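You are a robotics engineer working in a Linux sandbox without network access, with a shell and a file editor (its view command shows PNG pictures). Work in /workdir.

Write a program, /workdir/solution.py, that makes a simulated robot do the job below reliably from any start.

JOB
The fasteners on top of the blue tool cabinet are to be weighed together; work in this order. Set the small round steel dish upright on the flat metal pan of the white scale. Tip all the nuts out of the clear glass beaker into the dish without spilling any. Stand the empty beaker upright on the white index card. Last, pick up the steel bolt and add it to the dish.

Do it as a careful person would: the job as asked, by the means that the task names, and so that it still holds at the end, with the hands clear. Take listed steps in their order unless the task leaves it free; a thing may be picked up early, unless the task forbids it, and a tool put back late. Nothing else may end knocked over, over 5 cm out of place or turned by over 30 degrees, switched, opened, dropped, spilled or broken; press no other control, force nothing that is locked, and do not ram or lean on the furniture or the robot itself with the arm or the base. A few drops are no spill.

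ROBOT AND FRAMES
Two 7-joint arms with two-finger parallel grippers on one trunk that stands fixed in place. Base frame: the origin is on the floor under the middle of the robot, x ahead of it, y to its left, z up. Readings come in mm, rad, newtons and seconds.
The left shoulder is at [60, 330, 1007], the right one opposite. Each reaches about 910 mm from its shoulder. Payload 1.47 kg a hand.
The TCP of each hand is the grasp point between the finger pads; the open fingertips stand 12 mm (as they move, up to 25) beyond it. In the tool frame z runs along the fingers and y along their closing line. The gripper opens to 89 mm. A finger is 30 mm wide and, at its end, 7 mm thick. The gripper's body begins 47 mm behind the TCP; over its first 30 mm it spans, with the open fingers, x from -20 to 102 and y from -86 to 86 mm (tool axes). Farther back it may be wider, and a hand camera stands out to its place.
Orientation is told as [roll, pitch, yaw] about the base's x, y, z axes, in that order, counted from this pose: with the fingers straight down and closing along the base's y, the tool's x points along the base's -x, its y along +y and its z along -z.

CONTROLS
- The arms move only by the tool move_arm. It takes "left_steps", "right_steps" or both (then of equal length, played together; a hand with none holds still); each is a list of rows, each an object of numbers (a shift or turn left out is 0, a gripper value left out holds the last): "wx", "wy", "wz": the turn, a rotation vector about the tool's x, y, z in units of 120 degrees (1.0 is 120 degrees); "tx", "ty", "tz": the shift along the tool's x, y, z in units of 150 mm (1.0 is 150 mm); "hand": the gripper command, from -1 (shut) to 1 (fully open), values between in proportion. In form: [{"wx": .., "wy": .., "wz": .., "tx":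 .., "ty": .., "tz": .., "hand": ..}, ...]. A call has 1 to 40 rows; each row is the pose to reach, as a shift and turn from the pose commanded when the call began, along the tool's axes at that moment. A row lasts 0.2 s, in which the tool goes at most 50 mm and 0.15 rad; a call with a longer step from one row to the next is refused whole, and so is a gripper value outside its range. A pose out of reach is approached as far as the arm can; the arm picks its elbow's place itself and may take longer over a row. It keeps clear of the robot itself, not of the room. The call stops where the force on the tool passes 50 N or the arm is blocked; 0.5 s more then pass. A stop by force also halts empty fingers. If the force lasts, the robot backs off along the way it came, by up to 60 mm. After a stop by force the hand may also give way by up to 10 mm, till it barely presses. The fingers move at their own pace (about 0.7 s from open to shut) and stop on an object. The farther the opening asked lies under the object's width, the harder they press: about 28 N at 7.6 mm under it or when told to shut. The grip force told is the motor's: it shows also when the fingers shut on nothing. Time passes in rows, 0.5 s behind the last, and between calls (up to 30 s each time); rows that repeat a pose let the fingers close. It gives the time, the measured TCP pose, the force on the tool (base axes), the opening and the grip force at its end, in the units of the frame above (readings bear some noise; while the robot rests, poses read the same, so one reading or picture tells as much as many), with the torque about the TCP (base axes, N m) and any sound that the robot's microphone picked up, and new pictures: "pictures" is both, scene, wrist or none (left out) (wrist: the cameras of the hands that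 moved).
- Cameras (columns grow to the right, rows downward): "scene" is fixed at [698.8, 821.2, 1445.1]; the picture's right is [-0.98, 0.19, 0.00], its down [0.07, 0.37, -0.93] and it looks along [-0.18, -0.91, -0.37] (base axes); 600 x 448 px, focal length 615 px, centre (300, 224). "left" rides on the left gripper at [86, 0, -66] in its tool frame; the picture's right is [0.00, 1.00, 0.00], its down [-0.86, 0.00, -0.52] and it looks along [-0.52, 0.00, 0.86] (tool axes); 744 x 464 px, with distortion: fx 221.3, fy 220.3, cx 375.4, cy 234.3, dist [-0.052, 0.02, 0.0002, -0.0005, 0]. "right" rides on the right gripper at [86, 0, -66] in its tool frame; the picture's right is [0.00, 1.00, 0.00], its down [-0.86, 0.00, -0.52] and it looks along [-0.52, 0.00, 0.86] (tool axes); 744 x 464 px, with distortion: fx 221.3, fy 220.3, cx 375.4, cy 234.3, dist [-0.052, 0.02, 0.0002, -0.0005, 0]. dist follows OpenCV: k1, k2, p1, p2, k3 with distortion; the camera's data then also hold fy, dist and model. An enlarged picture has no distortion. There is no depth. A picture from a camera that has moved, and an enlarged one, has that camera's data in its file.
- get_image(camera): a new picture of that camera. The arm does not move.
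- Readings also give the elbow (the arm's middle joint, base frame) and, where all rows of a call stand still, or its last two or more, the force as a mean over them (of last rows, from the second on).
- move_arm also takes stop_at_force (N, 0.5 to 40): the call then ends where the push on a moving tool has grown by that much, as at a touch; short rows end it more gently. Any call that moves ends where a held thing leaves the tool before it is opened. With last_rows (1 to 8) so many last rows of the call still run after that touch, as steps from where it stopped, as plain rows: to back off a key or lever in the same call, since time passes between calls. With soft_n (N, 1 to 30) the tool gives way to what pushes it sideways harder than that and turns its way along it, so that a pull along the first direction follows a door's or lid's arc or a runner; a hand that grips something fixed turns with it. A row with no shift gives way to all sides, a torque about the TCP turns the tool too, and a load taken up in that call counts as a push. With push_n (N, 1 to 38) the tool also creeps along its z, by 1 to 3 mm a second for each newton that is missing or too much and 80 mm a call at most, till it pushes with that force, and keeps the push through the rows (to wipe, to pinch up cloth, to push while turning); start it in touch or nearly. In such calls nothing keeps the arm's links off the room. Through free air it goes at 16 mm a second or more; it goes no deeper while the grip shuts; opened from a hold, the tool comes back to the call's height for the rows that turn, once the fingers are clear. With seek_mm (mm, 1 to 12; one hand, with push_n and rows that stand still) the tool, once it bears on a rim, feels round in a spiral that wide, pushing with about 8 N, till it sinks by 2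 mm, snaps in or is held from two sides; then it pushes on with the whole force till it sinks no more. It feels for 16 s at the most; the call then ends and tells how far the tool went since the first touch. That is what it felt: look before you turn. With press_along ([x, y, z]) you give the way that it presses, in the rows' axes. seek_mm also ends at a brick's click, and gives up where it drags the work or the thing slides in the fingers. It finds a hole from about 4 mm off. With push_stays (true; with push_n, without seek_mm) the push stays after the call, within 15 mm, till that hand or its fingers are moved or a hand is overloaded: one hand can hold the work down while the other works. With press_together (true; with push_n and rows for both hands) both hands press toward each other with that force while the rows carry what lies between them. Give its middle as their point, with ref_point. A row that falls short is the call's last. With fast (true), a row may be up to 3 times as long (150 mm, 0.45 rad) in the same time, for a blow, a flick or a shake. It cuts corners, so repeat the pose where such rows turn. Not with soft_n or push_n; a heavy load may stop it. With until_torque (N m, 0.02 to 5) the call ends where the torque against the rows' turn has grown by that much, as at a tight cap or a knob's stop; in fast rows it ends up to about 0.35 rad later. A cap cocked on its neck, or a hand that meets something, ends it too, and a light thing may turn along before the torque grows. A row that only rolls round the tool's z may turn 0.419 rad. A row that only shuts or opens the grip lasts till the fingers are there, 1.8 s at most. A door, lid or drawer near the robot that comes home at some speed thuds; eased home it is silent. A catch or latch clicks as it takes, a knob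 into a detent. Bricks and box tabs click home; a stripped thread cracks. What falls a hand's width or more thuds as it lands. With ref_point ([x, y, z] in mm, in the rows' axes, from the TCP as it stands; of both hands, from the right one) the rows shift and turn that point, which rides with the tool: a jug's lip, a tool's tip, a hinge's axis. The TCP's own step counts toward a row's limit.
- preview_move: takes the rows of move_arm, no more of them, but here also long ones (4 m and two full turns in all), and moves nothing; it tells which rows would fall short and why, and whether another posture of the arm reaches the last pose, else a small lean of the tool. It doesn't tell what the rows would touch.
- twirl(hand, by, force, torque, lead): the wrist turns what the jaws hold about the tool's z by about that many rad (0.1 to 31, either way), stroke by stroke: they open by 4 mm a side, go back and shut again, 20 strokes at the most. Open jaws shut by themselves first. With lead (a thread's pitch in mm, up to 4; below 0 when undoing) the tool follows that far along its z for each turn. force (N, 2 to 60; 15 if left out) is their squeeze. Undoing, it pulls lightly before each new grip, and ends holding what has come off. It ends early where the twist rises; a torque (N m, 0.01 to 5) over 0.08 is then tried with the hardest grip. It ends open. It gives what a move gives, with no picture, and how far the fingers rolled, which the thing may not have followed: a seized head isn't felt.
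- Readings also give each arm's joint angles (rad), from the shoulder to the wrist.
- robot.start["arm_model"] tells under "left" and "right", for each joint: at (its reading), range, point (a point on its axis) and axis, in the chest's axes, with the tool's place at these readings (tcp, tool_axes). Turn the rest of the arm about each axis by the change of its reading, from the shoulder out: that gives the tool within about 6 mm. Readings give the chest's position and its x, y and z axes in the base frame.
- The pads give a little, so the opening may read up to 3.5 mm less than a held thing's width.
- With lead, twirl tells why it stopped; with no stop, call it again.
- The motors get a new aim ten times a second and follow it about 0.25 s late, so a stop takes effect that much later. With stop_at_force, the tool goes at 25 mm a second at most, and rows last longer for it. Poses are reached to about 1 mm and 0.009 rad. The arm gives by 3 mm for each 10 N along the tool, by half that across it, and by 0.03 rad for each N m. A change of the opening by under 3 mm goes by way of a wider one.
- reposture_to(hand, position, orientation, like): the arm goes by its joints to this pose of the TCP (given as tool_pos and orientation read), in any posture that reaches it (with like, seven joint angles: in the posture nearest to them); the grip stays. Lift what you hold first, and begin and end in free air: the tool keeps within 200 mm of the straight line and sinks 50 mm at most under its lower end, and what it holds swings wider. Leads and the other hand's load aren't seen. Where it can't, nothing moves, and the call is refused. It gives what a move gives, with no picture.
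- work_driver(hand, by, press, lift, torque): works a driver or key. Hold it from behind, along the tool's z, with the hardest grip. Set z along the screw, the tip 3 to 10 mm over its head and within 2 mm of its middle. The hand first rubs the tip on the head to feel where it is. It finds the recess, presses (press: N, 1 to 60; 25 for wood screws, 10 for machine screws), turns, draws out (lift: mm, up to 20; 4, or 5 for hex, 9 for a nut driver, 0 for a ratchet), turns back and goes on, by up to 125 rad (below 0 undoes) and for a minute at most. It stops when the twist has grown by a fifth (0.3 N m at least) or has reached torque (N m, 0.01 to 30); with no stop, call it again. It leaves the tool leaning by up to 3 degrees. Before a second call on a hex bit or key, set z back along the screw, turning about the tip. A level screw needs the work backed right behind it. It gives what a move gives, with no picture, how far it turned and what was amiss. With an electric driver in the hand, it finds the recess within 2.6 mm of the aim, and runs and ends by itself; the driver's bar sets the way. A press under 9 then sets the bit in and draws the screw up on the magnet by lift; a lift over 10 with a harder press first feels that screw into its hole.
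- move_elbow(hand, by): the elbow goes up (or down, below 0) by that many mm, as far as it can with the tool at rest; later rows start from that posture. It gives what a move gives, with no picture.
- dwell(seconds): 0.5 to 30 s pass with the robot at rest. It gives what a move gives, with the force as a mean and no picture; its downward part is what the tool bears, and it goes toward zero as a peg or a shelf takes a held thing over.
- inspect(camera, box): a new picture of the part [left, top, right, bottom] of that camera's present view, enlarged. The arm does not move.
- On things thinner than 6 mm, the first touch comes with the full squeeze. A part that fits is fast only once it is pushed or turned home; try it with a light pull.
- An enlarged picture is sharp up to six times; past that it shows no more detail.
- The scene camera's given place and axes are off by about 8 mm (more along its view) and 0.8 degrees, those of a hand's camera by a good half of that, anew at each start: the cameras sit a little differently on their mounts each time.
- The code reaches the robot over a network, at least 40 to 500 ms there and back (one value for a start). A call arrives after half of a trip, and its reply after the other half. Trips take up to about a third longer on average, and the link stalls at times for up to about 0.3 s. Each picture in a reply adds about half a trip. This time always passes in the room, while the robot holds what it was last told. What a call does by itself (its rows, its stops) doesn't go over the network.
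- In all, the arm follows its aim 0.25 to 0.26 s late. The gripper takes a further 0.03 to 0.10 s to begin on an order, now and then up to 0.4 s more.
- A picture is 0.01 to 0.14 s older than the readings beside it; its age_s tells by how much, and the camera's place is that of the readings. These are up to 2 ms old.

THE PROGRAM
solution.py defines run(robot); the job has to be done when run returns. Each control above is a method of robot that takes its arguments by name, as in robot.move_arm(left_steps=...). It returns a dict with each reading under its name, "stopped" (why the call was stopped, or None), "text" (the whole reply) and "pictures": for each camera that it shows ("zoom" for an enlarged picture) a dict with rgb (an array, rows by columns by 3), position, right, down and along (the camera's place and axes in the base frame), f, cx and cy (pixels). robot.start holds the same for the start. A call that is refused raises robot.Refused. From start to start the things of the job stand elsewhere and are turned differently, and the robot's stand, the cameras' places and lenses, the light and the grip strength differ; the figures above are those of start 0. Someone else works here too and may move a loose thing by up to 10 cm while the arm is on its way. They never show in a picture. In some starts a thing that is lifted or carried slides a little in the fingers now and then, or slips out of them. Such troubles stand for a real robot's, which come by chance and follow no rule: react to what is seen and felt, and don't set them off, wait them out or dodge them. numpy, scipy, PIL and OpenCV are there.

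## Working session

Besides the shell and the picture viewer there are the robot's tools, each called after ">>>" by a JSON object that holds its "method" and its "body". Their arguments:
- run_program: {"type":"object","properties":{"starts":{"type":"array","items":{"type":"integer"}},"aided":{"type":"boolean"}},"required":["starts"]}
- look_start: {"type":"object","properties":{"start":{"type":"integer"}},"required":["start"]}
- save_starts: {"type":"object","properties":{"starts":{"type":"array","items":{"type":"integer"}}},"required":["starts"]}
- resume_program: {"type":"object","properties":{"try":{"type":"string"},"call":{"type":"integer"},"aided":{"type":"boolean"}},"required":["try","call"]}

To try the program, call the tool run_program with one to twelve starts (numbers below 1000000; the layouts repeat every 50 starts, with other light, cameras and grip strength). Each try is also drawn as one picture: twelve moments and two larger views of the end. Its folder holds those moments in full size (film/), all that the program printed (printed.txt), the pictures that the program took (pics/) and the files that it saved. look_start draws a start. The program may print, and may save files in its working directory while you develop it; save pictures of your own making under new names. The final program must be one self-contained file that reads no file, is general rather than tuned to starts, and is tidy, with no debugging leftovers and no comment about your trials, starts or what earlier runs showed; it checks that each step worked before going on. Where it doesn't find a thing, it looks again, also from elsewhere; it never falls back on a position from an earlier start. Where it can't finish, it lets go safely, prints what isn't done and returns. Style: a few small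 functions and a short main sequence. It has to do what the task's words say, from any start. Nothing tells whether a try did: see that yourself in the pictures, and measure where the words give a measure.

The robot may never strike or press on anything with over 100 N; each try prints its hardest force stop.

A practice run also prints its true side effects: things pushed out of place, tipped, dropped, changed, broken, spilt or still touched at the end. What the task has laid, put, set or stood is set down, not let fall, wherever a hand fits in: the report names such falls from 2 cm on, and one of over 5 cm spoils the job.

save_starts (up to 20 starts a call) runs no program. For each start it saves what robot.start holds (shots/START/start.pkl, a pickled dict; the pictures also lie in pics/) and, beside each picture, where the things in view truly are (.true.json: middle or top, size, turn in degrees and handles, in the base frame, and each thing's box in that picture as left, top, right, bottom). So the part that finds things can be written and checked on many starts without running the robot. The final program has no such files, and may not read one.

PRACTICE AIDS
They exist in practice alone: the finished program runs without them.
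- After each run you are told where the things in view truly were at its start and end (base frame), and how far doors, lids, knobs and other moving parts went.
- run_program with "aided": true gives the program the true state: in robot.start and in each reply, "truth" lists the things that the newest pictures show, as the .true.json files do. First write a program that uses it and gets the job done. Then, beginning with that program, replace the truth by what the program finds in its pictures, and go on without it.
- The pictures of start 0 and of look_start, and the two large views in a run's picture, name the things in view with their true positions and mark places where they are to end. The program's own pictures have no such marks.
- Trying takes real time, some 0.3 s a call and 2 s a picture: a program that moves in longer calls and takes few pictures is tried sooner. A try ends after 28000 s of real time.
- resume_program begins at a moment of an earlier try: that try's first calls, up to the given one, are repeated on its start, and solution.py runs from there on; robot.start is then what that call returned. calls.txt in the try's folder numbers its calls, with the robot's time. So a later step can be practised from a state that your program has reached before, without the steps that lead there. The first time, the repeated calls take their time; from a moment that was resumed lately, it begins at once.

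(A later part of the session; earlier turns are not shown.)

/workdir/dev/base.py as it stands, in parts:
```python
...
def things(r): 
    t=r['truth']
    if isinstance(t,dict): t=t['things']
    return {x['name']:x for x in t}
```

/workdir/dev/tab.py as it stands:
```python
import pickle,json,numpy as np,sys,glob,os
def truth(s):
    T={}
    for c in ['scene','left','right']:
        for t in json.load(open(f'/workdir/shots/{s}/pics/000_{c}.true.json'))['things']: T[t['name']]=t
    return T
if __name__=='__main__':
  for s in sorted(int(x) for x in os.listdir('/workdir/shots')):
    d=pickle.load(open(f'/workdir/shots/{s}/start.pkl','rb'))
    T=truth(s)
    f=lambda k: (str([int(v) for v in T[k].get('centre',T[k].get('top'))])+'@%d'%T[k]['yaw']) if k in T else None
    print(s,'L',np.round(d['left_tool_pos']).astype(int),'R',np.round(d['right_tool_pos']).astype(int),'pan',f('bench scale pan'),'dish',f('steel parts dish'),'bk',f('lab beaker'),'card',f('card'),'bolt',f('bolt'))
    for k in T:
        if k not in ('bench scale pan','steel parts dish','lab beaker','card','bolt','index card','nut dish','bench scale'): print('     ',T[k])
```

View /tmp/m.png

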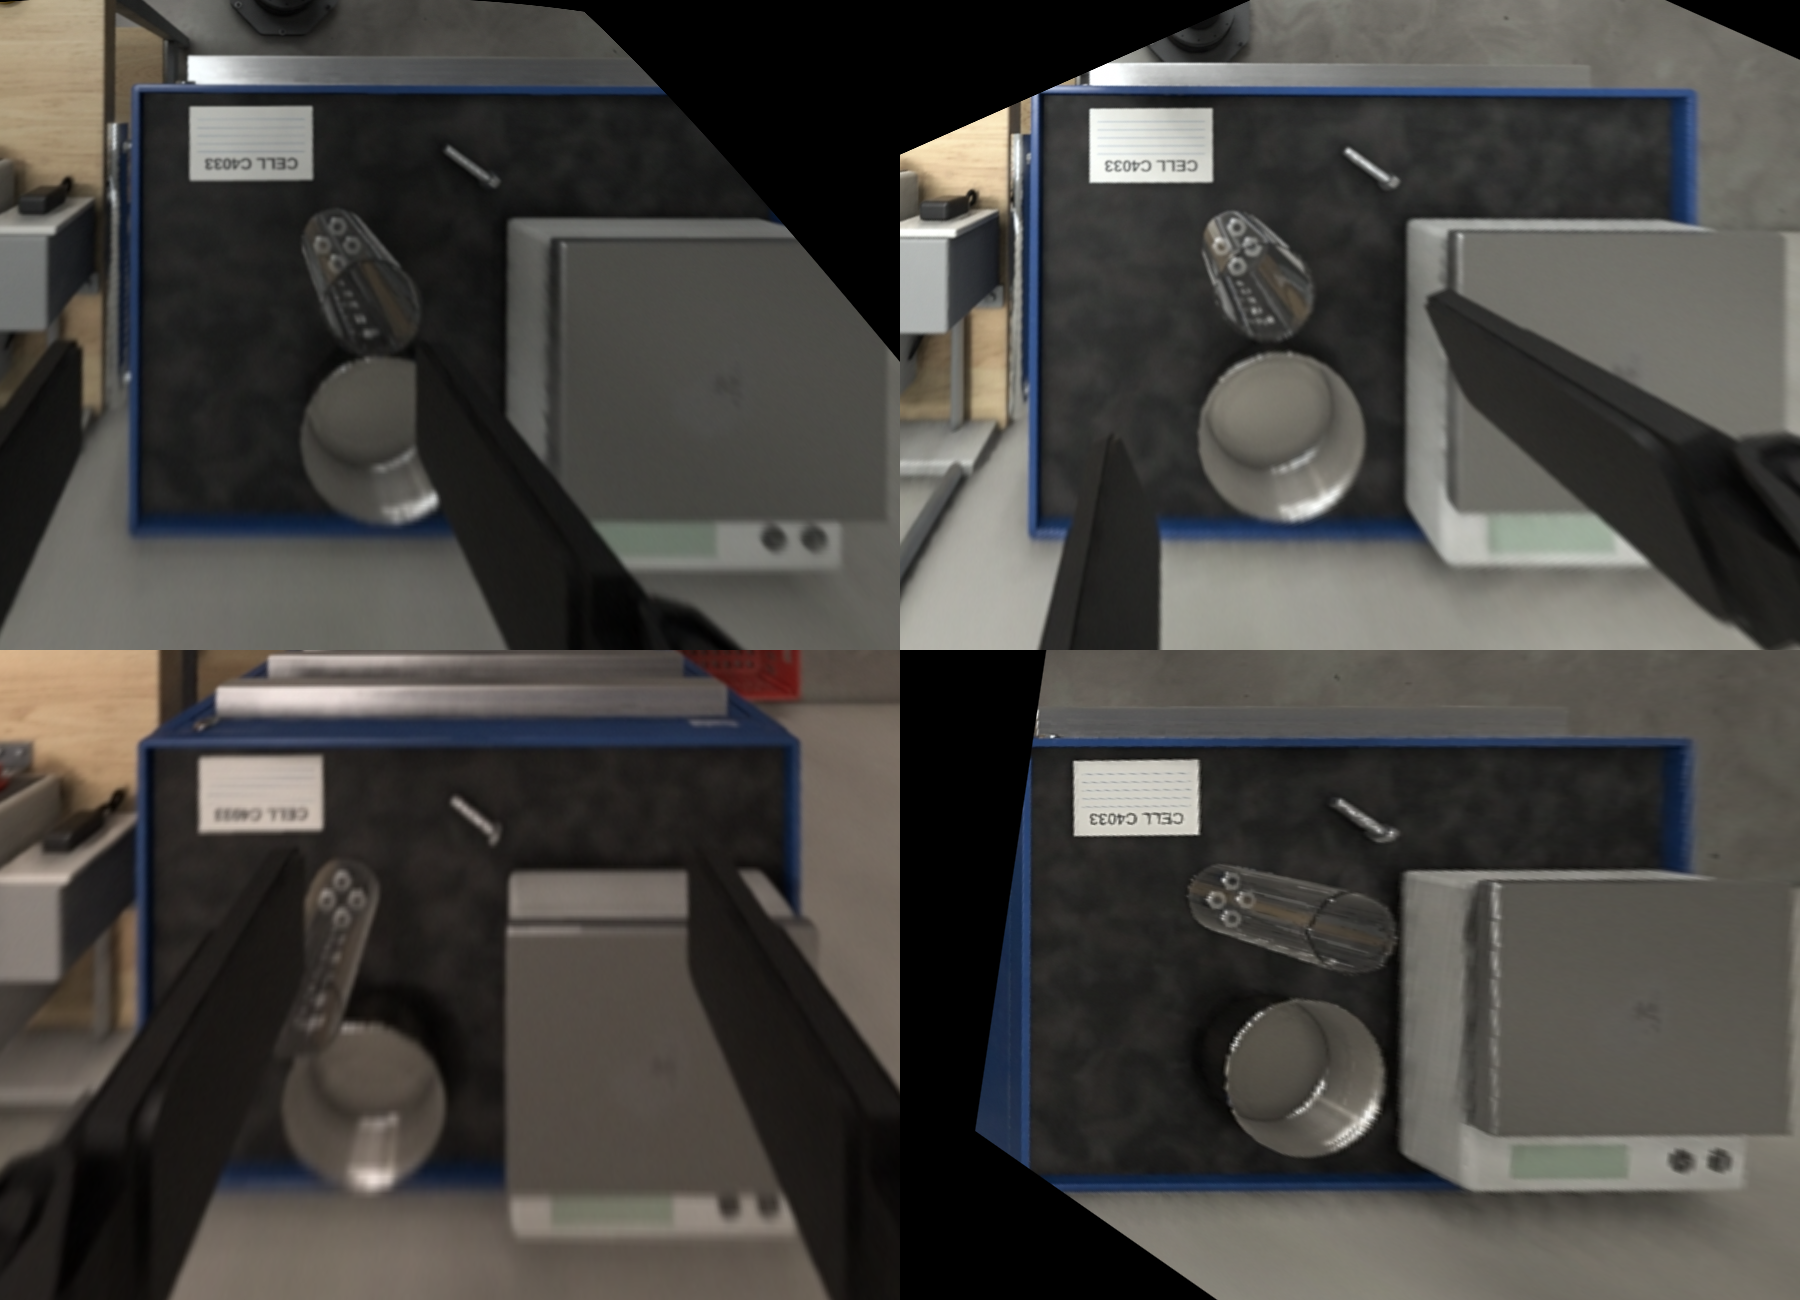

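```bash
cd /workdir; mkdir -p parts; cat > parts/a_geometry.py <<'E'
"""Weigh the fasteners: dish onto the scale, nuts into the dish, beaker onto the card, bolt into the dish.

Lengths are in mm, angles in degrees (joints in rad), poses are 4x4 matrices in the base frame.
"""
import cv2
import numpy as np
from scipy.optimize import least_squares
from scipy.spatial.transform import Rotation

HANDS = ("left", "right")
X, Y, Z = np.eye(3)

# Sizes of the things; heights count from the mat on top of the cabinet.
CABINET, CABINET_HEIGHT, CABINET_LIP = (450, 660), 960, 12
SCALE, PAN, PAN_HEIGHT, PAN_TO_SCALE = (295, 270), (220, 250), 70, 32
DISH_RADIUS, DISH_HEIGHT, DISH_FLOOR, DISH_FLARE = 73, 42, 3, 15
BEAKER_RADIUS, BEAKER_HEIGHT = 35.5, 95
CARD = (127, 76)
BOLT_LENGTH, BOLT_HEIGHT = 58, 17
OPEN = 89


# ---------------------------------------------------------------- geometry

def shift(x=0.0, y=0.0, z=0.0):
    """Translation; like turn, it takes arrays and then gives a stack of poses."""
    offset = np.stack(np.broadcast_arrays(x, y, z), -1)
    pose = np.tile(np.eye(4), offset.shape[:-1] + (1, 1))
    pose[..., :3, 3] = offset
    return pose


def turn(axis, degrees):
    vector = np.radians(degrees)[..., None] * axis
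    pose = np.tile(np.eye(4), vector.shape[:-1] + (1, 1))
    pose[..., :3, :3] = Rotation.from_rotvec(vector).as_matrix()
    return pose


def place_of(pose):
    return shift(*np.moveaxis(pose[..., :3, 3], -1, 0))


def carry(pose, points):
    return points @ np.swapaxes(pose[..., :3, :3], -1, -2) + pose[..., None, :3, 3]


def heading(vector):
    return np.degrees(np.arctan2(vector[..., 1], vector[..., 0]))


def gap(a, b):
    """Shift and rotation vector, in base axes, that lead from pose a to pose b."""
    spin = Rotation.from_matrix(b[..., :3, :3] @ np.swapaxes(a[..., :3, :3], -1, -2))
    return b[..., :3, 3] - a[..., :3, 3], spin.as_rotvec()


def between(a, b, count):
    """count evenly spaced poses after a, the last one being b."""
    move, spin = gap(a, b)
    poses = []
    for part in np.arange(1, count + 1) / count:
        pose = turn(spin, np.degrees(part)) @ a
        pose[..., :3, 3] = a[..., :3, 3] + part * move
        poses.append(pose)
    return poses


def grid(xs, ys, zs):
    return np.stack(np.meshgrid(xs, ys, zs, indexing="ij"), -1).reshape(-1, 3).astype(float)


def box_distance(points, pose, size):
    """Signed distance to a box that stands on pose."""
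    local = (points - pose[:3, 3]) @ pose[:3, :3] - Z * size[2] / 2
    outside = np.abs(local) - np.divide(size, 2)
    return np.linalg.norm(np.maximum(outside, 0), axis=-1) + np.minimum(outside.max(-1), 0)


def cylinder_distance(points, pose, radius, height):
    local = points - pose[:3, 3]
    side, top = np.hypot(local[..., 0], local[..., 1]) - radius, local[..., 2] - height
    return np.hypot(np.maximum(side, 0), np.maximum(top, 0)) + np.minimum(np.maximum(side, top), 0)


FINGERS_DOWN = turn(Y, 180)

E
cat > parts/b_plan.py <<'E'

# ---------------------------------------------------------------- planning

class Chain:
    """Kinematics of one arm, for many postures at once."""

    def __init__(self, start, hand):
        model = start["arm_model"][hand]
        self.zero, self.axes = np.array(model["at"]), np.array(model["axis"])
        self.low, self.high = np.array(model["range"]).T
        self.points = np.array(model["point"]) + start["chest position"]
        self.tool = shift(*np.add(model["tcp"], start["chest position"]))
        self.tool[:3, :3] = np.transpose(model["tool_axes"])
        self.shoulder = self.points[0]
        self.sense = np.sign(self.axes[0, 2])

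    def forward(self, joints):
        pose, points, axes = np.tile(np.eye(4), (len(joints), 1, 1)), [], []
        for j in range(7):
            points.append(carry(pose, self.points[j:j + 1])[:, 0])
            axes.append(pose[:, :3, :3] @ self.axes[j])
            swing = turn(self.axes[j], np.degrees(joints[:, j] - self.zero[j]))
            swing[:, :3, 3] = self.points[j] - swing[:, :3, :3] @ self.points[j]
            pose = pose @ swing
        return pose @ self.tool, np.stack(points, 1), np.stack(axes, 1)

    def follow(self, joints, goal, rounds=2):
        """The smallest joint motion towards goal; also the miss in mm and the joints' places."""
        for remaining in range(rounds, -1, -1):
            tool, points, axes = self.forward(joints)
            move, spin = gap(tool, goal)
            miss = np.hstack([move, 200 * spin])
            if not remaining:
                return joints, np.linalg.norm(miss, axis=1), points
            slope = np.concatenate([np.cross(axes, tool[:, None, :3, 3] - points), 200 * axes], 2)
            step = (slope @ np.linalg.solve(slope.swapaxes(1, 2) @ slope + 60 * np.eye(6), miss[..., None]))[..., 0]
            joints = joints + step / np.maximum(1, np.abs(step).max(1, keepdims=True) / 0.5)

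    def posture(self, goal, swivel):
        """An elbow-up posture for goal, with the elbow swung aside by about swivel."""
        wrist = (goal @ shift(z=-WRIST_BEHIND))[:, :3, 3]
        joints = np.tile([0, -0.2, 0, 1.2, 0, 1.0, 0], (len(goal), 1))
        joints[:, 0] = self.sense * np.radians(heading(wrist - self.shoulder)) + np.radians(swivel)
        joints[:, 2] = -np.radians(swivel)
        tool = self.forward(joints)[0]
        joints[:, 6] = self.sense * (gap(tool, goal)[1] * tool[:, :3, 2]).sum(1)
        joints = self.follow(joints, goal, 9)[0]
        joints[:, ::2] = (joints[:, ::2] + np.pi) % (2 * np.pi) - np.pi
        return joints


WRIST_BEHIND, LINK_RADIUS, ARM_LENGTH = 247, 48, 649


def fingertip(width):
    """How far the fingertips stand beyond the TCP."""
    return 12 + 13 * np.sqrt(1 - min(width / OPEN, 1) ** 2)


def finger_points(width):
    sides = np.array([-1, 1])
    return grid((-15, 15), sides * (width / 2 + 8), fingertip(width) - np.array([0, 30]))


def hand_points(width):
    """Points on the outline of the knuckles, the gripper's body and what is mounted on it."""
    sides = np.array([-1, 1])
    return np.vstack([
        grid((-14, 14), sides * (width / 2 + 24), [fingertip(width) - 42]),
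        grid((-10, 10), sides * (width / 2 + 42), (-50, -75)),
        grid((-24, 24), (-48, -16, 16, 48), [-47]),
        grid((-36, 0, 36), (-57, 0, 57), (-85, -120, -150)),
        grid([-58], (-22, 22), (-78, -118)),
        grid((75, 104), (-14, 14), (-62, -95))])


def link_points(tool, joints):
    """Centres of balls that fill the arm from the elbow to the flange."""
    elbow, wrist = joints[:, 3], joints[:, 5]
    flange, knee = (tool @ shift(z=-175))[:, :3, 3], (tool @ shift(z=-WRIST_BEHIND))[:, :3, 3]
    forearm = [elbow + part * (wrist - elbow) for part in (0, 0.25, 0.5, 0.75, 1)]
    return np.stack(forearm + [(wrist + knee) / 2, knee, flange], 1)


def room_distance(points, world):
    """Distance to the mat, the wall behind, the box on that wall and what stands beside the cabinet."""
    x, y, z = np.moveaxis((points - world["cabinet"][:3, 3]) @ world["cabinet"][:3, :3], -1, 0)
    depth, width = np.divide(CABINET, 2)
    return np.minimum.reduce([
        z, depth + 10 - x,
        np.maximum.reduce([80 - x, 380 - z, np.abs(y) - 190]),
        np.maximum.reduce([width + 70 - np.abs(y), z - 130, -120 - x])])


def things_distance(points, world, ignore):
    local = (points - world["cabinet"][:3, 3]) @ world["cabinet"][:3, :3]
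    to_lip = np.min(np.divide(CABINET, 2) - 9 - np.abs(local[..., :2]), -1)
    distances = [np.maximum(to_lip, local[..., 2] - CABINET_LIP)]
    shapes = {
        "pan": lambda pose: box_distance(points, pose @ shift(PAN_TO_SCALE, 0, -PAN_HEIGHT), (*SCALE, PAN_HEIGHT)),
        "dish": lambda pose: cylinder_distance(points, pose, DISH_RADIUS + 2, DISH_HEIGHT),
        "beaker": lambda pose: cylinder_distance(points, pose, BEAKER_RADIUS + 3, BEAKER_HEIGHT),
        "bolt": lambda pose: box_distance(points, pose, (BOLT_LENGTH, 20, BOLT_HEIGHT))}
    distances += [shape(world[name]) for name, shape in shapes.items() if name in world and name not in ignore]
    return np.minimum.reduce(distances)


def clearance(tool, joints, world, width, ignore):
    """The least distance of fingers, hand and arm from all but the ignored things."""
    hand, links = carry(tool, hand_points(width)), link_points(tool, joints)
    return np.minimum.reduce([
        things_distance(carry(tool, finger_points(width)), world, ignore).min(1) + 10,
        np.minimum(room_distance(hand, world), things_distance(hand, world, ignore)).min(1),
        np.minimum(room_distance(links, world), things_distance(links, world, ignore)).min(1) - LINK_RADIUS - 5])


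def judge(chain, joints, legs):
    """Cost of each candidate path, whether it is safe, and its worst margins.

    A leg is (poses to pass, world, opening, things to ignore).
    """
    tool, samples, travel = chain.forward(joints)[0], [], 0
    for goals, world, width, ignore in legs:
        for goal in goals:
            goal = np.broadcast_to(goal, tool.shape)
            move, spin = gap(tool, goal)
            steps = np.median(np.maximum(np.linalg.norm(move, axis=1) / 70, np.linalg.norm(spin, axis=1) / 0.25))
            for tool in between(tool, goal, int(steps) + 1):
                before = joints
                joints, miss, points = chain.follow(joints, tool)
                travel = travel + np.abs(joints - before).sum(1)
                stretch = np.linalg.norm(points[:, 5] - chain.shoulder, axis=1)
                samples.append([
                    clearance(tool, points, world, width, ignore),
                    np.minimum(joints - chain.low, chain.high - joints).min(1) * 60,
                    np.minimum(ARM_LENGTH - stretch, stretch - 210) / 2,
                    10 - miss])
    margins = np.min(samples, 0)
    shortfall = np.maximum(np.array([[30], [25], [25], [9]]) - margins, 0)
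    return (shortfall ** 2).sum(0) / 10 + travel, (margins > 4).all(0), margins


def search(price, bounds, count=400):
    """Evolve the parameters within bounds that price likes best; None if none of them is safe."""
    random = np.random.default_rng(0)
    low, high = np.array(bounds, float).T
    params = random.uniform(low, high, (count, len(low)))
    for spread in (0.1, 0.06, 0.03, None):
        cost, safe = price(*params.T)
        order = np.argsort(cost + 1000 * ~safe)
        if spread is None:
            return (cost[order[0]], params[order[0]]) if safe[order[0]] else None
        best = params[order[:12]]
        noise = random.normal(0, spread, (count // 24, *best.shape)) * (high - low)
        params = np.vstack([best, *np.clip(best + noise, low, high)])

E
cat > dev/plan_try.py <<'E'
import sys,time,pickle
sys.path.insert(0,'/workdir/dev')
exec(open('/workdir/parts/a_geometry.py').read()); exec(open('/workdir/parts/b_plan.py').read())
np.set_printoptions(precision=2,suppress=True,linewidth=170)
from tab import truth
CAB={0:(0,0),1:(50,50),3:(0,-50),4:(50,50),11:(50,-50),13:(0,-50),16:(50,50),17:(50,-50),24:(0,-50),26:(50,50)}
def true_world(s):
    T=truth(s); w={}
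    f=lambda n,z: shift(*(T[n].get('centre') or T[n]['top'])[:2],z)@turn(Z,T[n]['yaw'])
    w['dish']=place_of(f('steel parts dish',960)); w['beaker']=place_of(f('lab beaker',960)); w['card']=f('card',960); w['bolt']=f('bolt',960)
    w['pan']=f('bench scale pan',1030)@turn(Z,90)
    dx,dy=CAB.get(s,(0,0))
    w['cabinet']=shift(612+dx,20+dy,960) if s!=7 else shift(500,-415,960)@turn(Z,-45)
    return w
E
python3 - <<'E'
exec(open('/workdir/dev/plan_try.py').read())
d=pickle.load(open('/workdir/shots/1/start.pkl','rb'))
for h,qs in (('right',[[0.972, 0.26, -0.799, 1.103, 0.192, 1.85, -2.897],[-0.215, 1.117, 2.403, 1.023, -1.522, 2.492, -3.058]]),('left',[[0.574, -0.593, -0.269, 1.644, -0.166, 2.068, -2.873]])):
    c=Chain(d,h); t,p,a=c.forward(np.array(qs)); print(t[:,:3,3],p[:,3])
    q=np.array([d[h+'_joint angles']]); t0=c.forward(q)[0]
    for g in between(t0,t[:1],6): q,m,_=c.follow(q,g)
    print('emul',q,m,'actual',qs[0])
    g=shift(500,-100,1100)@turn(Z,np.array([0,90,180,270.]))@FINGERS_DOWN
    q=c.posture(g,np.zeros(4)); print(q,c.follow(q,g)[1])
E
```

```text
[[ 522.95 -152.89 1201.68]
 [ 517.72 -146.4  1198.2 ]] [[ 153.56 -259.81 1280.84]
 [ 308.3  -348.09 1170.45]]
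emul [[ 1.01  0.27 -0.86  1.1   0.21  1.85 -2.91]] [0.04] actual [0.972, 0.26, -0.799, 1.103, 0.192, 1.85, -2.897]
[[ 0.55  0.07 -0.07  1.58  0.    1.49 -2.66]
 [ 0.44  0.07  0.05  1.58 -0.    1.49  2.06]
 [ 0.47  0.07  0.01  1.58 -0.    1.49  0.48]
 [ 0.5   0.07 -0.02  1.58  0.    1.49 -1.09]] [0. 0. 0. 0.]
[[ 297.1   329.33 1261.96]] [[ -34.57  407.7  1278.33]]
emul [[ 0.56 -0.59 -0.26  1.64 -0.16  2.07 -2.88]] [0.01] actual [0.574, -0.593, -0.269, 1.644, -0.166, 2.068, -2.873]
[[ 0.82  0.63 -0.11  0.78  0.06  1.74 -2.39]
 [ 0.79  0.63 -0.03  0.78  0.02  1.74 -0.8 ]
 [ 0.76  0.63  0.03  0.78 -0.02  1.74  0.78]
 [ 0.72  0.63  0.1   0.78 -0.06  1.74  2.37]] [0. 0. 0. 0.]
```

```bash
cd /workdir; cat > parts/c_paths.py <<'E'

# ---------------------------------------------------------------- grasps and paths

BACK_OFF = shift(z=-90)
CARRY_HEIGHT, POUR_TILTS = 112, (0, 45, 80, 95, 110, 130)


def dish_grasp(around, slant, side):
    """Pinch the flared wall, one finger inside; relative to the dish."""
    wall = turn(Z, around) @ shift(DISH_RADIUS - 2.5, 0, DISH_HEIGHT - 7) @ turn(Y, DISH_FLARE)
    return wall @ turn(Z, np.copysign(90, side)) @ turn(Y, slant) @ FINGERS_DOWN


def beaker_grasp(around, slope):
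    """Clasp the upper half from the side, the hand sloping down with its camera on top."""
    return turn(Z, around) @ shift(-6, 0, BEAKER_HEIGHT - 32) @ turn(Y, 90 + slope) @ turn(Z, 180)


def bolt_grasp(side, slant, lean):
    """Pinch the shank with the fingertips just over the mat."""
    corner = shift(np.copysign(6, slant) * np.minimum(np.abs(slant) / 15, 1), 0, -fingertip(10))
    grasp = turn(Z, 180.0 * (side > 0)) @ turn(X, lean) @ turn(Y, slant) @ FINGERS_DOWN @ -(-corner)
    lowest = carry(grasp, finger_points(22))[..., 2].min(-1)
    return shift(z=1.5 - lowest) @ grasp


def raised(pose, height):
    """pose, moved straight up or down to that height."""
    return shift(z=height - pose[..., 2, 3]) @ pose


def staging(chain, hover, mat):
    """A pose in free air, between the shoulder and hover, where the arm can change its posture."""
    out = (hover[..., :3, 3] - chain.shoulder)[..., :2]
    pull = out * np.clip(520 / np.linalg.norm(out, axis=-1, keepdims=True) - 1, -1, 0)
    return shift(*np.moveaxis(pull, -1, 0)) @ raised(hover, mat + 220)


def pour_pose(dish, hold, tilt, aim, twist):
    """The tool's pose with the beaker tilted over the dish.

    aim is the heading of the fingers; twist is the angle between them and the way the beaker tips.
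    """
    sink = BEAKER_HEIGHT * np.cos(np.radians(tilt)) * (1 if tilt < 90 else 0.3)
    lip = shift(-12, 0, DISH_HEIGHT + 13 + sink)
    own_heading = heading(hold[..., :3, 2])
    tool = lip @ turn(Y, tilt) @ shift(-BEAKER_RADIUS, 0, -BEAKER_HEIGHT) @ turn(Z, twist - own_heading) @ hold
    return dish @ turn(Z, aim - heading(tool[..., :3, 2])) @ tool

E
cat > dev/p1.py <<'E'
exec(open('/workdir/dev/plan_try.py').read()); exec(open('/workdir/parts/c_paths.py').read())
def bearing(chain,pose): return heading(pose[...,:3,3]-chain.shoulder)
def plan_dish(c,w):
    mat=960
    def path(around,slant,side,swivel,spin,near):
        hold=dish_grasp(bearing(c,w['dish'])+180+around,slant,side)
        grasp=w['dish']@hold
        b=bearing(c,w['pan'])
        target=place_of(w['pan'])@turn(Z,b)@shift(-near)@turn(Z,spin-bearing(c,w['dish']))
        st=staging(c,grasp@BACK_OFF,mat)
        legs=[([st,grasp@BACK_OFF],w,34,()),([grasp,raised(w['dish'],mat+CARRY_HEIGHT)@hold,raised(target,mat+CARRY_HEIGHT)@hold,target@hold,target@hold@BACK_OFF],w,34,('dish',))]
        return c.posture(st,swivel),legs
    def price(*p):
        cost,safe,m=judge(c,*path(*p)); price.m=m
        return cost+np.maximum(np.abs(p[1])-20,0)*0.3+p[5]*0.2,safe
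    return price,path,[(-120,120),(-15,50),(-1,1),(-50,50),(-70,70),(0,25)]
def plan_beaker(c,w):
    mat=960
    w1=dict(w,dish=place_of(w['pan'])@turn(Z,bearing(c,w['pan']))@shift(-10)@turn(Z,-bearing(c,w['pan'])))
    def path(around,slope,swivel,side,twist0,twist1,aim,aim2):
        hold=beaker_grasp(bearing(c,w['beaker'])+around,slope)
        grasp=w['beaker']@hold
        st=staging(c,grasp@BACK_OFF,mat)
        pour=[pour_pose(w1['dish'],hold,t,bearing(c,w['pan'])+aim,np.sign(side)*(twist0+(twist1-twist0)*max(t-80,0)/50)) for t in POUR_TILTS]
        target=place_of(w['card'])@turn(Z,bearing(c,w['card'])+aim2-heading(hold[:,:3,2]))
        up=mat+125
        legs=[([st,grasp@BACK_OFF],w1,89,()),([grasp,raised(w['beaker'],up)@hold,*pour,*pour[-2::-1],raised(target,up)@hold,target@hold,target@hold@BACK_OFF],w1,80,('beaker',))]
        return c.posture(st,swivel),legs
    def price(*p):
        cost,safe,m=judge(c,*path(*p)); price.m=m
        return cost,safe
    return price,path,[(-110,110),(20,32),(-50,50),(-1,1),(25,80),(25,80),(-70,70),(-110,110)]
def plan_bolt(c,w):
    mat=960
    w1=dict(w,dish=place_of(w['pan']),beaker=place_of(w['card']))
    def path(side,slant,lean,swivel,spin,tip):
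        hold=bolt_grasp(side,slant,lean)
        grasp=w['bolt']@hold
        st=staging(c,grasp@BACK_OFF,mat)
        b=bearing(c,w['pan'])
        target=shift(z=DISH_FLOOR+6)@w1['dish']@turn(Z,b)@turn(Y,-tip)@turn(Z,spin-bearing(c,w['bolt'])+heading(w['bolt'][:3,0]))
        up=mat+130
        legs=[([st,grasp@BACK_OFF],w1,26,()),([grasp,raised(w['bolt'],up)@hold,raised(target,up)@hold],w1,26,('bolt',)),([target@hold],w1,26,('bolt','dish','pan'))]
        return c.posture(st,swivel),legs
    def price(*p):
        cost,safe,m=judge(c,*path(*p)); price.m=m
        return cost+(p[1]/10)**2+(p[2]/4)**2+(p[5]/7)**2,safe
    return price,path,[(-1,1),(-35,45),(-25,25),(-50,50),(-120,120),(0,35)]
if __name__=='__main__':
  f={'dish':plan_dish,'beaker':plan_beaker,'bolt':plan_bolt}[sys.argv[1]]
  for s in range(30):
    d=pickle.load(open(f'/workdir/shots/{s}/start.pkl','rb')); w=true_world(s)
    for h in HANDS:
        c=Chain(d,h); t=time.time()
        price,path,bounds=f(c,w); r=search(price,bounds)
        if r: price(*r[1][:,None]); print(s,h,'%.1f'%r[0],r[1].round(),price.m[:,0].round(),'%.1fs'%(time.time()-t))
        else: print(s,h,None)
E
export OMP_NUM_THREADS=1; python3 dev/p1.py dish > /tmp/d.txt & python3 dev/p1.py bolt > /tmp/b.txt; wait; cat /tmp/d.txt /tmp/b.txt
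```

```text
0 left 62.5 [-77.  49.   0. -17. -39.   0.] [12. 54. 14.  9.] 1.6s
0 right 44.4 [35. 30. -1. 28.  4.  5.] [11. 71. 24. 10.] 1.2s
1 left 46.4 [ 29.  40.  -0. -18.   6.   0.] [11. 66. 24. 10.] 1.4s
1 right 49.2 [ 77.  49.  -1. -15. -23.  10.] [12. 54. 25. 10.] 1.6s
2 left 29.3 [-0.  1.  0.  8. -8.  1.] [15. 61. 21. 10.] 1.2s
2 right 28.9 [ 20.   0.  -1.  17. -18.  10.] [15. 71. 22. 10.] 1.3s
3 left None
3 right 36.8 [16. 18. -1. 25. 10.  1.] [12. 73. 24. 10.] 1.3s
4 left 44.4 [ 46.  27.  -1.  15. -30.   0.] [11. 60. 23. 10.] 1.2s
4 right 45.0 [41. 50. -1. 25. -2.  1.] [13. 66. 24. 10.] 1.4s
5 left 44.4 [ 27.  27.  -0. -19.  15.   8.] [11. 67. 24. 10.] 1.3s
5 right 47.4 [111.  50.  -1. -48. -23.   5.] [13. 70. 29. 10.] 1.4s
6 left 90.5 [-61.  50.   0.  24. -50.   8.] [13. 50.  6.  8.] 1.7s
6 right 46.4 [-22.  46.   0. -37. -10.   5.] [12. 67. 25. 10.] 1.5s
7 left None
7 right 26.1 [37. -0. -1. 16. -4.  1.] [15. 46. 65. 10.] 1.3s
8 left None
8 right 47.6 [-21.  50.   0. -45. -27.   7.] [12. 66. 26. 10.] 1.4s
9 left 44.9 [-36.  28.   1.  -1.  56.   1.] [11. 43. 22. 10.] 1.4s
9 right 43.0 [ 50.  20.  -1.   3. -13.  25.] [12. 72. 22. 10.] 1.3s
10 left None
10 right 43.8 [-59.  31.   0.  -1.  19.   0.] [11. 72. 24. 10.] 1.4s
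11 left 55.6 [-60.  50.   0.  15.  55.   0.] [13. 46. 17.  8.] 1.5s
11 right 25.9 [-19.   0.   0.   4.   6.   0.] [15. 76. 28. 10.] 1.3s
12 left 52.8 [-57.  50.   1.  17.  27.  12.] [13. 57. 21. 10.] 1.5s
12 right 43.7 [43. 28. -0. 19.  1.  8.] [11. 73. 23. 10.] 1.3s
13 left None
13 right 40.1 [24. 20. -1. 29. 11.  9.] [12. 73. 23. 10.] 1.4s
14 left 55.9 [ 43.  50.  -1. -13. -47.  15.] [13. 46. 18.  9.] 1.5s
14 right 48.2 [-83.  45.   1.  43.  15.   5.] [12. 62. 23. 10.] 1.4s
15 left 65.6 [-67.  50.   0.  22. -69.   5.] [13. 54. 13.  7.] 1.3s
15 right 47.2 [61. 36. -0. 13. -0. 13.] [11. 67. 25. 10.] 1.5s
16 left 54.6 [-56.  50.   0.  40. -26.   0.] [13. 54. 19.  9.] 1.6s
16 right 48.7 [72. 48. -1.  1. -3. 19.] [12. 55. 24. 10.] 1.6s
17 left None
17 right 36.2 [23. 12. -1. 17. -1.  7.] [13. 72. 22. 10.] 1.4s
18 left 49.9 [-50.  50.   0.  36. -30.   0.] [13. 33. 27. 10.] 1.3s
18 right 29.2 [  2.  -0.   1. -20.   5.  14.] [15. 73. 23. 10.] 1.3s
19 left 51.0 [-58.  50.   1.  34. -10.   4.] [13. 41. 21. 10.] 1.5s
19 right 42.1 [36. 22. -1. 10.  2. 18.] [12. 73. 23. 10.] 1.4s
20 left 65.8 [ 56.  50.  -0. -37.  15.  17.] [13. 40. 14. 10.] 1.5s
20 right 44.6 [-59.  37.   0.  -6.   5.   0.] [11. 66. 32. 10.] 1.2s
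21 left None
21 right 49.1 [73. 49. -1.  6.  1. 19.] [12. 54. 28. 10.] 1.5s
22 left 68.2 [ 53.  50.  -0. -33.  14.  18.] [13. 30. 13. 10.] 1.6s
22 right 45.1 [26. 49. -1. 15.  1.  2.] [12. 66. 24. 10.] 1.5s
23 left 44.0 [ 29.  27.  -1.  -9. -31.   3.] [11. 59. 24. 10.] 1.4s
23 right 43.7 [ 52.  26.  -1.  20. -15.  10.] [11. 73. 23. 10.] 1.5s
24 left 54.4 [-55.  50.   0.  40.  54.   2.] [13. 50. 18.  9.] 1.9s
24 right 33.8 [25. 12. -1. 14. -1.  2.] [13. 74. 24. 10.] 1.4s
25 left 86.6 [-65.  50.   0.  29.  10.   6.] [12. 51.  6.  9.] 1.6s
25 right 48.3 [-17.  47.   1.  -3. -30.  11.] [12. 58. 25. 10.] 1.5s
26 left 50.2 [-41.  50.   0.  15.  17.   8.] [13. 61. 21. 10.] 1.5s
26 right 48.1 [-36.  50.   0. -23.  -2.  17.] [13. 70. 25. 10.] 1.4s
27 left 84.8 [-62.  50.   0.  34. -47.   1.] [13. 52.  7.  8.] 1.5s
27 right 48.3 [-19.  48.   1.   2. -24.  13.] [12. 58. 26. 10.] 1.5s
28 left None
28 right 45.6 [53. 39. -1. 29.  6.  0.] [11. 66. 27. 10.] 1.5s
29 left 81.5 [-56.  50.   0.  50.  35.   5.] [13. 53.  8.  8.] 1.5s
29 right 49.5 [-80.  43.   0.  23.  21.   4.] [12. 61. 21. 10.] 1.4s
0 left 6.8 [  0.  14.  -2. -33.  31.   1.] [29. 76. 26. 10.] 1.2s
0 right 21.4 [ -1.  23.   4.  28. -28.  18.] [25. 52. 23. 10.] 0.9s
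1 left 6.8 [  1.  -9.  -2. -23. -39.   5.] [28. 46. 26. 10.] 1.0s
1 right 29.7 [ -1.  31.   0.   5. -13.  25.] [26. 65. 23. 10.] 1.0s
2 left 5.4 [-1. 10.  2. -9. 28.  0.] [30. 55. 24. 10.] 0.9s
2 right 11.4 [ -1.  19.   0.  32. -11.  12.] [28. 65. 24. 10.] 1.1s
3 left 9.3 [ 1. -3. -7.  5. -7.  6.] [27. 68. 31. 10.] 1.0s
3 right 21.0 [  1. -13.  -9.  -7.  -4.  18.] [23. 32. 24. 10.] 1.0s
4 left 12.3 [ 0. -9. -9.  2. 26.  1.] [29. 71. 21. 10.] 1.0s
4 right 25.6 [ -0.  33.  -4.  24. -11.  17.] [27. 43. 24. 10.] 1.1s
5 left 21.6 [ -1. -35.   1.   8.  -2.   0.] [22. 75. 25. 10.] 1.0s
5 right 23.5 [  0.  36.  -3. -18.  -6.   9.] [24. 61. 24. 10.] 1.0s
6 left 11.7 [ 0. 15.  6. -2.  1.  9.] [26. 75. 25. 10.] 1.1s
6 right 32.3 [ 0. 15.  5.  9. 16. 30.] [24. 68. 19. 10.] 1.3s
7 left 39.7 [ -1.  44.  -7.   7. -14.  14.] [23. 65. 20. 10.] 1.3s
7 right 15.5 [ -0.   9. -11.   1. -19.   3.] [25. 34. 44. 10.] 1.1s
8 left 13.3 [ -1.  22.  -0. -32. -64.  10.] [27. 74. 37. 10.] 1.0s
8 right 26.0 [-0. 40.  3. -3.  0. 13.] [28. 62. 21. 10.] 1.2s
9 left 12.3 [ -0. -13.  -3.   7.  -8.   4.] [22. 69. 31. 10.] 1.0s
9 right 20.9 [  0.  27.  -0. -24.  14.  14.] [23. 61. 24. 10.] 1.0s
10 left 31.0 [-0. 15. -1.  0. 13.  1.] [14. 49. 39. 10.] 1.0s
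10 right 33.6 [  0.  31.  -5.   2. -64.  12.] [18. 76. 27. 10.] 1.1s
11 left 69.3 [-0. 23. 25. 40. 49.  4.] [28. 26. 12. 10.] 1.1s
11 right 8.7 [ -1.  22.   2.   1. -10.   4.] [29. 75. 25. 10.] 1.1s
12 left 13.8 [ -1.  -6. -11.  13. -31.   3.] [27. 73. 23. 10.] 1.2s
12 right 19.3 [  1.  28.   1.  30. -71.  13.] [28. 72. 22. 10.] 1.1s
13 left 6.1 [  1.  14.  -1. -16.  -4.   3.] [29. 58. 35. 10.] 1.0s
13 right 16.5 [ 1. 25.  1. 50. 67. 12.] [28. 72. 22. 10.] 1.0s
14 left 36.5 [ -1.  26. -16.   3.   2.   4.] [21. 46. 58. 10.] 1.0s
14 right 68.0 [ 1. 13. 25.  2. 17. 21.] [19. 70. 20. 10.] 1.1s
15 left 8.9 [ 0. 13. -3. 47. 29.  8.] [29. 61. 40. 10.] 0.8s
15 right 26.4 [ 1. 31. -6. 39. 82. 13.] [27. 69. 20. 10.] 1.0s
16 left 8.1 [ -0. -15.  -4. -14.   8.   3.] [28. 50. 23. 10.] 1.1s
16 right 31.5 [  1.  35.  -1. -10.  29.  22.] [27. 42. 22.  9.] 1.2s
17 left 41.9 [  0.  16. -18. -31.   2.   0.] [19. 71. 22. 10.] 1.0s
17 right 32.9 [  1.  -6. -17.  18. -53.  14.] [23. 74. 24. 10.] 1.0s
18 left 28.4 [  1.  -0. -15.  13.  87.   1.] [23. 68. 19. 10.] 1.0s
18 right 13.7 [ -0.  24.   4. -14. -29.   7.] [27. 71. 22. 10.] 1.1s
19 left 11.1 [-1. 22.  5. 27. 16.  2.] [27. 74. 24. 10.] 1.0s
19 right 15.6 [-0. 28.  2. 18.  1. 11.] [28. 68. 24. 10.] 0.9s
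20 left 17.8 [ -1. -29.  -9.   3.  17.   0.] [29. 69. 22. 10.] 1.1s
20 right 16.4 [ 1. 31.  3.  6.  2. 11.] [28. 74. 25. 10.] 0.9s
21 left None
21 right 28.5 [ 1. 32.  2. 20. -7. 21.] [26. 53. 21. 10.] 1.3s
22 left 19.4 [ -0.  24. -10.  14.  -1.   2.] [24. 76. 26. 10.] 1.0s
22 right 20.5 [-0. 29. -8.  6. -4.  4.] [24. 60. 29. 10.] 1.2s
23 left 17.2 [ 1. 29.  8.  2. 11.  0.] [29. 73. 23. 10.] 1.2s
23 right 18.9 [  1.  26.  -3. -17.   6.  14.] [27. 39. 23. 10.] 1.1s
24 left 5.8 [-0. 13. -1.  1.  0.  2.] [29. 46. 42. 10.] 1.0s
24 right 21.1 [ -1.  19. -11.  -1.  62.  10.] [25. 62. 23. 10.] 1.0s
25 left 12.5 [ -0.  21.  -2. -10.  43.  10.] [28. 55. 53. 10.] 1.0s
25 right 43.5 [  1.  27.  15.  -2. -35.  20.] [23. 68. 19. 10.] 1.1s
26 left 18.4 [ -1.  31.  -7.   3. -18.   1.] [29. 73. 23. 10.] 1.2s
26 right 51.5 [  1.  12.  10.   7. -37.  32.] [18. 68. 19. 10.] 1.1s
27 left 11.1 [  1.  23.  -3. -30.  -6.   7.] [29. 61. 53. 10.] 1.2s
27 right 27.1 [ 1. 33. -1. -0. 70. 19.] [27. 73. 23.  9.] 1.1s
28 left 6.8 [ -0.  14.  -2.  -5. -11.   6.] [29. 76. 35. 10.] 1.0s
28 right 20.8 [-1. 27.  1.  0. 30. 18.] [27. 65. 23. 10.] 1.1s
29 left 13.0 [ -1.  20.  -0. -30. -81.  11.] [27. 66. 42. 10.] 1.2s
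29 right 25.1 [ -0.  33.  -2. -20. -20.  19.] [27. 73. 23. 10.] 1.1s
```

```bash
cd /workdir; export OMP_NUM_THREADS=1; python3 dev/p1.py beaker
```

```text
0 left 65.6 [63. 20. 19.  1. 50. 25. 62. 35.] [ 8. 62. 34. 10.] 4.1s
0 right 72.9 [-84.  20. -25.  -0.  60.  25. -24. -74.] [ 7. 41. 27. 10.] 3.6s
1 left 66.2 [32. 20. 18.  1. 65. 25. 39. 48.] [ 8. 56. 68. 10.] 4.4s
1 right 105.1 [-80.  20. -18.  -0.  68.  31. -21. -63.] [ 6. 47. 10.  8.] 4.2s
2 left 97.9 [50. 23. 13.  1. 53. 25. 54.  2.] [ 4. 56. 18.  6.] 3.5s
2 right None
3 left 66.7 [47. 20.  2.  1. 59. 25. 46. 42.] [ 8. 56. 48. 10.] 3.8s
3 right 68.2 [36. 20. -8.  1. 53. 25. 46. 78.] [ 8. 36. 27. 10.] 3.7s
4 left 70.0 [37. 20. 37.  1. 30. 25. 50. 40.] [ 8. 49. 28. 10.] 3.5s
4 right 101.8 [-25.  20. -28.  -0.  69.  33. -29. -18.] [ 5. 14. 22. 10.] 3.8s
5 left 66.5 [58. 20. -3.  1. 66. 25. 62. 40.] [ 8. 63. 37. 10.] 4.0s
5 right 74.0 [-84.  20. -25.  -0.  60.  25. -24. -74.] [ 7. 41. 22. 10.] 3.7s
6 left 66.5 [55. 20. 18.  1. 61. 25. 42. 59.] [ 8. 59. 39. 10.] 4.0s
6 right 82.1 [-81.  20. -16.  -1.  66.  31. -13. -82.] [ 6. 42. 25.  9.] 3.9s
7 left None
7 right 70.4 [ -81.   20.    8.   -1.   63.   25.  -39. -106.] [ 8. 28. 71. 10.] 4.2s
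8 left 70.0 [39. 20. 24.  1. 29. 25. 59. 27.] [ 8. 60. 27. 10.] 4.1s
8 right None
9 left 69.4 [30. 20. 35.  1. 29. 25. 61. 49.] [ 8. 55. 29. 10.] 4.2s
9 right 72.7 [-84.  20. -25.  -0.  60.  25. -24. -74.] [ 7. 41. 29. 10.] 3.9s
10 left 66.5 [35. 20. 50.  1. 39. 25. 64. 45.] [ 8. 54. 61. 10.] 4.0s
10 right 72.3 [-84.  20. -25.  -0.  60.  25. -24. -74.] [ 7. 41. 27. 10.] 3.7s
11 left 69.1 [55. 20. 45.  1. 31. 25. 63. 17.] [ 8. 50. 53. 10.] 3.9s
11 right 70.3 [ 53.  20. -14.   1.  56.  25.  52.  45.] [ 7. 31. 37. 10.] 3.8s
12 left 66.4 [50. 20. 25.  1. 50. 25. 54. 28.] [ 8. 61. 46. 10.] 4.1s
12 right 72.4 [-84.  20. -25.  -0.  60.  25. -24. -74.] [ 7. 41. 28. 10.] 3.9s
13 left 71.3 [40. 20. 45.  1. 33. 25. 46. 28.] [ 8. 61. 30. 10.] 4.0s
13 right None
14 left 115.0 [41. 20.  2.  1. 47. 32. 69.  2.] [ 5. 55.  9.  7.] 4.1s
14 right 85.3 [ -1.  21. -28.  -0.  66.  26.  -4. -52.] [ 6. 26. 20.  4.] 3.8s
15 left 69.7 [30. 20. 35.  1. 29. 25. 61. 49.] [ 8. 55. 23. 10.] 3.3s
15 right 79.5 [-23.  21. -35.   0.  67.  25. -13. -81.] [ 7. 27. 22.  8.] 3.7s
16 left 69.8 [50. 20. 45.  1. 29. 25. 64. 26.] [ 8. 61. 41. 10.] 4.0s
16 right None
17 left 66.5 [58. 20. -3.  1. 66. 25. 62. 40.] [ 8. 59. 40. 10.] 3.9s
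17 right 68.8 [52. 20. -7.  1. 53. 25. 45. 45.] [ 8. 31. 30. 10.] 3.8s
18 left 69.3 [53. 20. 50.  1. 33. 25. 52. 41.] [ 8. 55. 39. 10.] 3.4s
18 right 69.3 [-93.  20. -27.  -1.  62.  25. -43. -78.] [ 8. 35. 22. 10.] 3.8s
19 left 66.5 [32. 20. 18.  1. 65. 25. 39. 48.] [ 8. 55. 80. 10.] 3.9s
19 right 74.3 [-84.  20. -25.  -0.  60.  25. -24. -74.] [ 7. 41. 29.  9.] 3.8s
20 left 69.0 [61. 20. 50.  1. 33. 25. 64. 23.] [ 8. 63. 30. 10.] 4.1s
20 right None
21 left 67.3 [ 54.  20. -12.   1.  59.  25.  67.  77.] [ 8. 56. 29.  8.] 4.1s
21 right None
22 left 75.4 [73. 21. 32.  1. 47. 25. 66. 21.] [ 7. 60. 21.  9.] 4.1s
22 right None
23 left 72.3 [52. 20. 30.  1. 29. 27. 65. 24.] [ 7. 61. 30. 10.] 4.1s
23 right None
24 left 97.8 [34. 20. 10.  1. 30. 25. 40. -0.] [ 8. 51. 11.  8.] 4.1s
24 right None
25 left 67.6 [50. 20. 34.  1. 33. 25. 70. 38.] [ 8. 66. 26. 10.] 4.7s
25 right 97.9 [  2.  21.  -9.   0.  69.  33.  -1. -47.] [ 4. 27. 19.  7.] 4.8s
26 left 69.7 [57. 20. 33.  1. 30. 26. 64. 33.] [ 8. 60. 30. 10.] 5.0s
26 right 85.6 [-22.  20. -34.   0.  68.  30.  -6. -65.] [ 6. 21. 20.  8.] 5.1s
27 left 68.5 [42. 20. 22.  1. 34. 25. 61. 33.] [ 8. 63. 36. 10.] 5.0s
27 right 102.5 [-53.  21. -30.   1.  68.  26. -10. -56.] [ 7. 15. 15.  9.] 4.7s
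28 left 68.3 [42. 20. 22.  1. 34. 25. 61. 33.] [ 8. 61. 44. 10.] 6.9s
28 right 83.8 [-82.  21. -25.  -1.  66.  31. -23. -71.] [ 5. 43. 26. 10.] 4.9s
29 left 72.0 [49. 20. 47.  1. 25. 25. 60. 22.] [ 8. 65. 25. 10.] 6.6s
29 right 105.7 [-12.  23.  48.  -0.  70.  25. -26. -63.] [ 4. 36. 13.  8.] 5.2s
```

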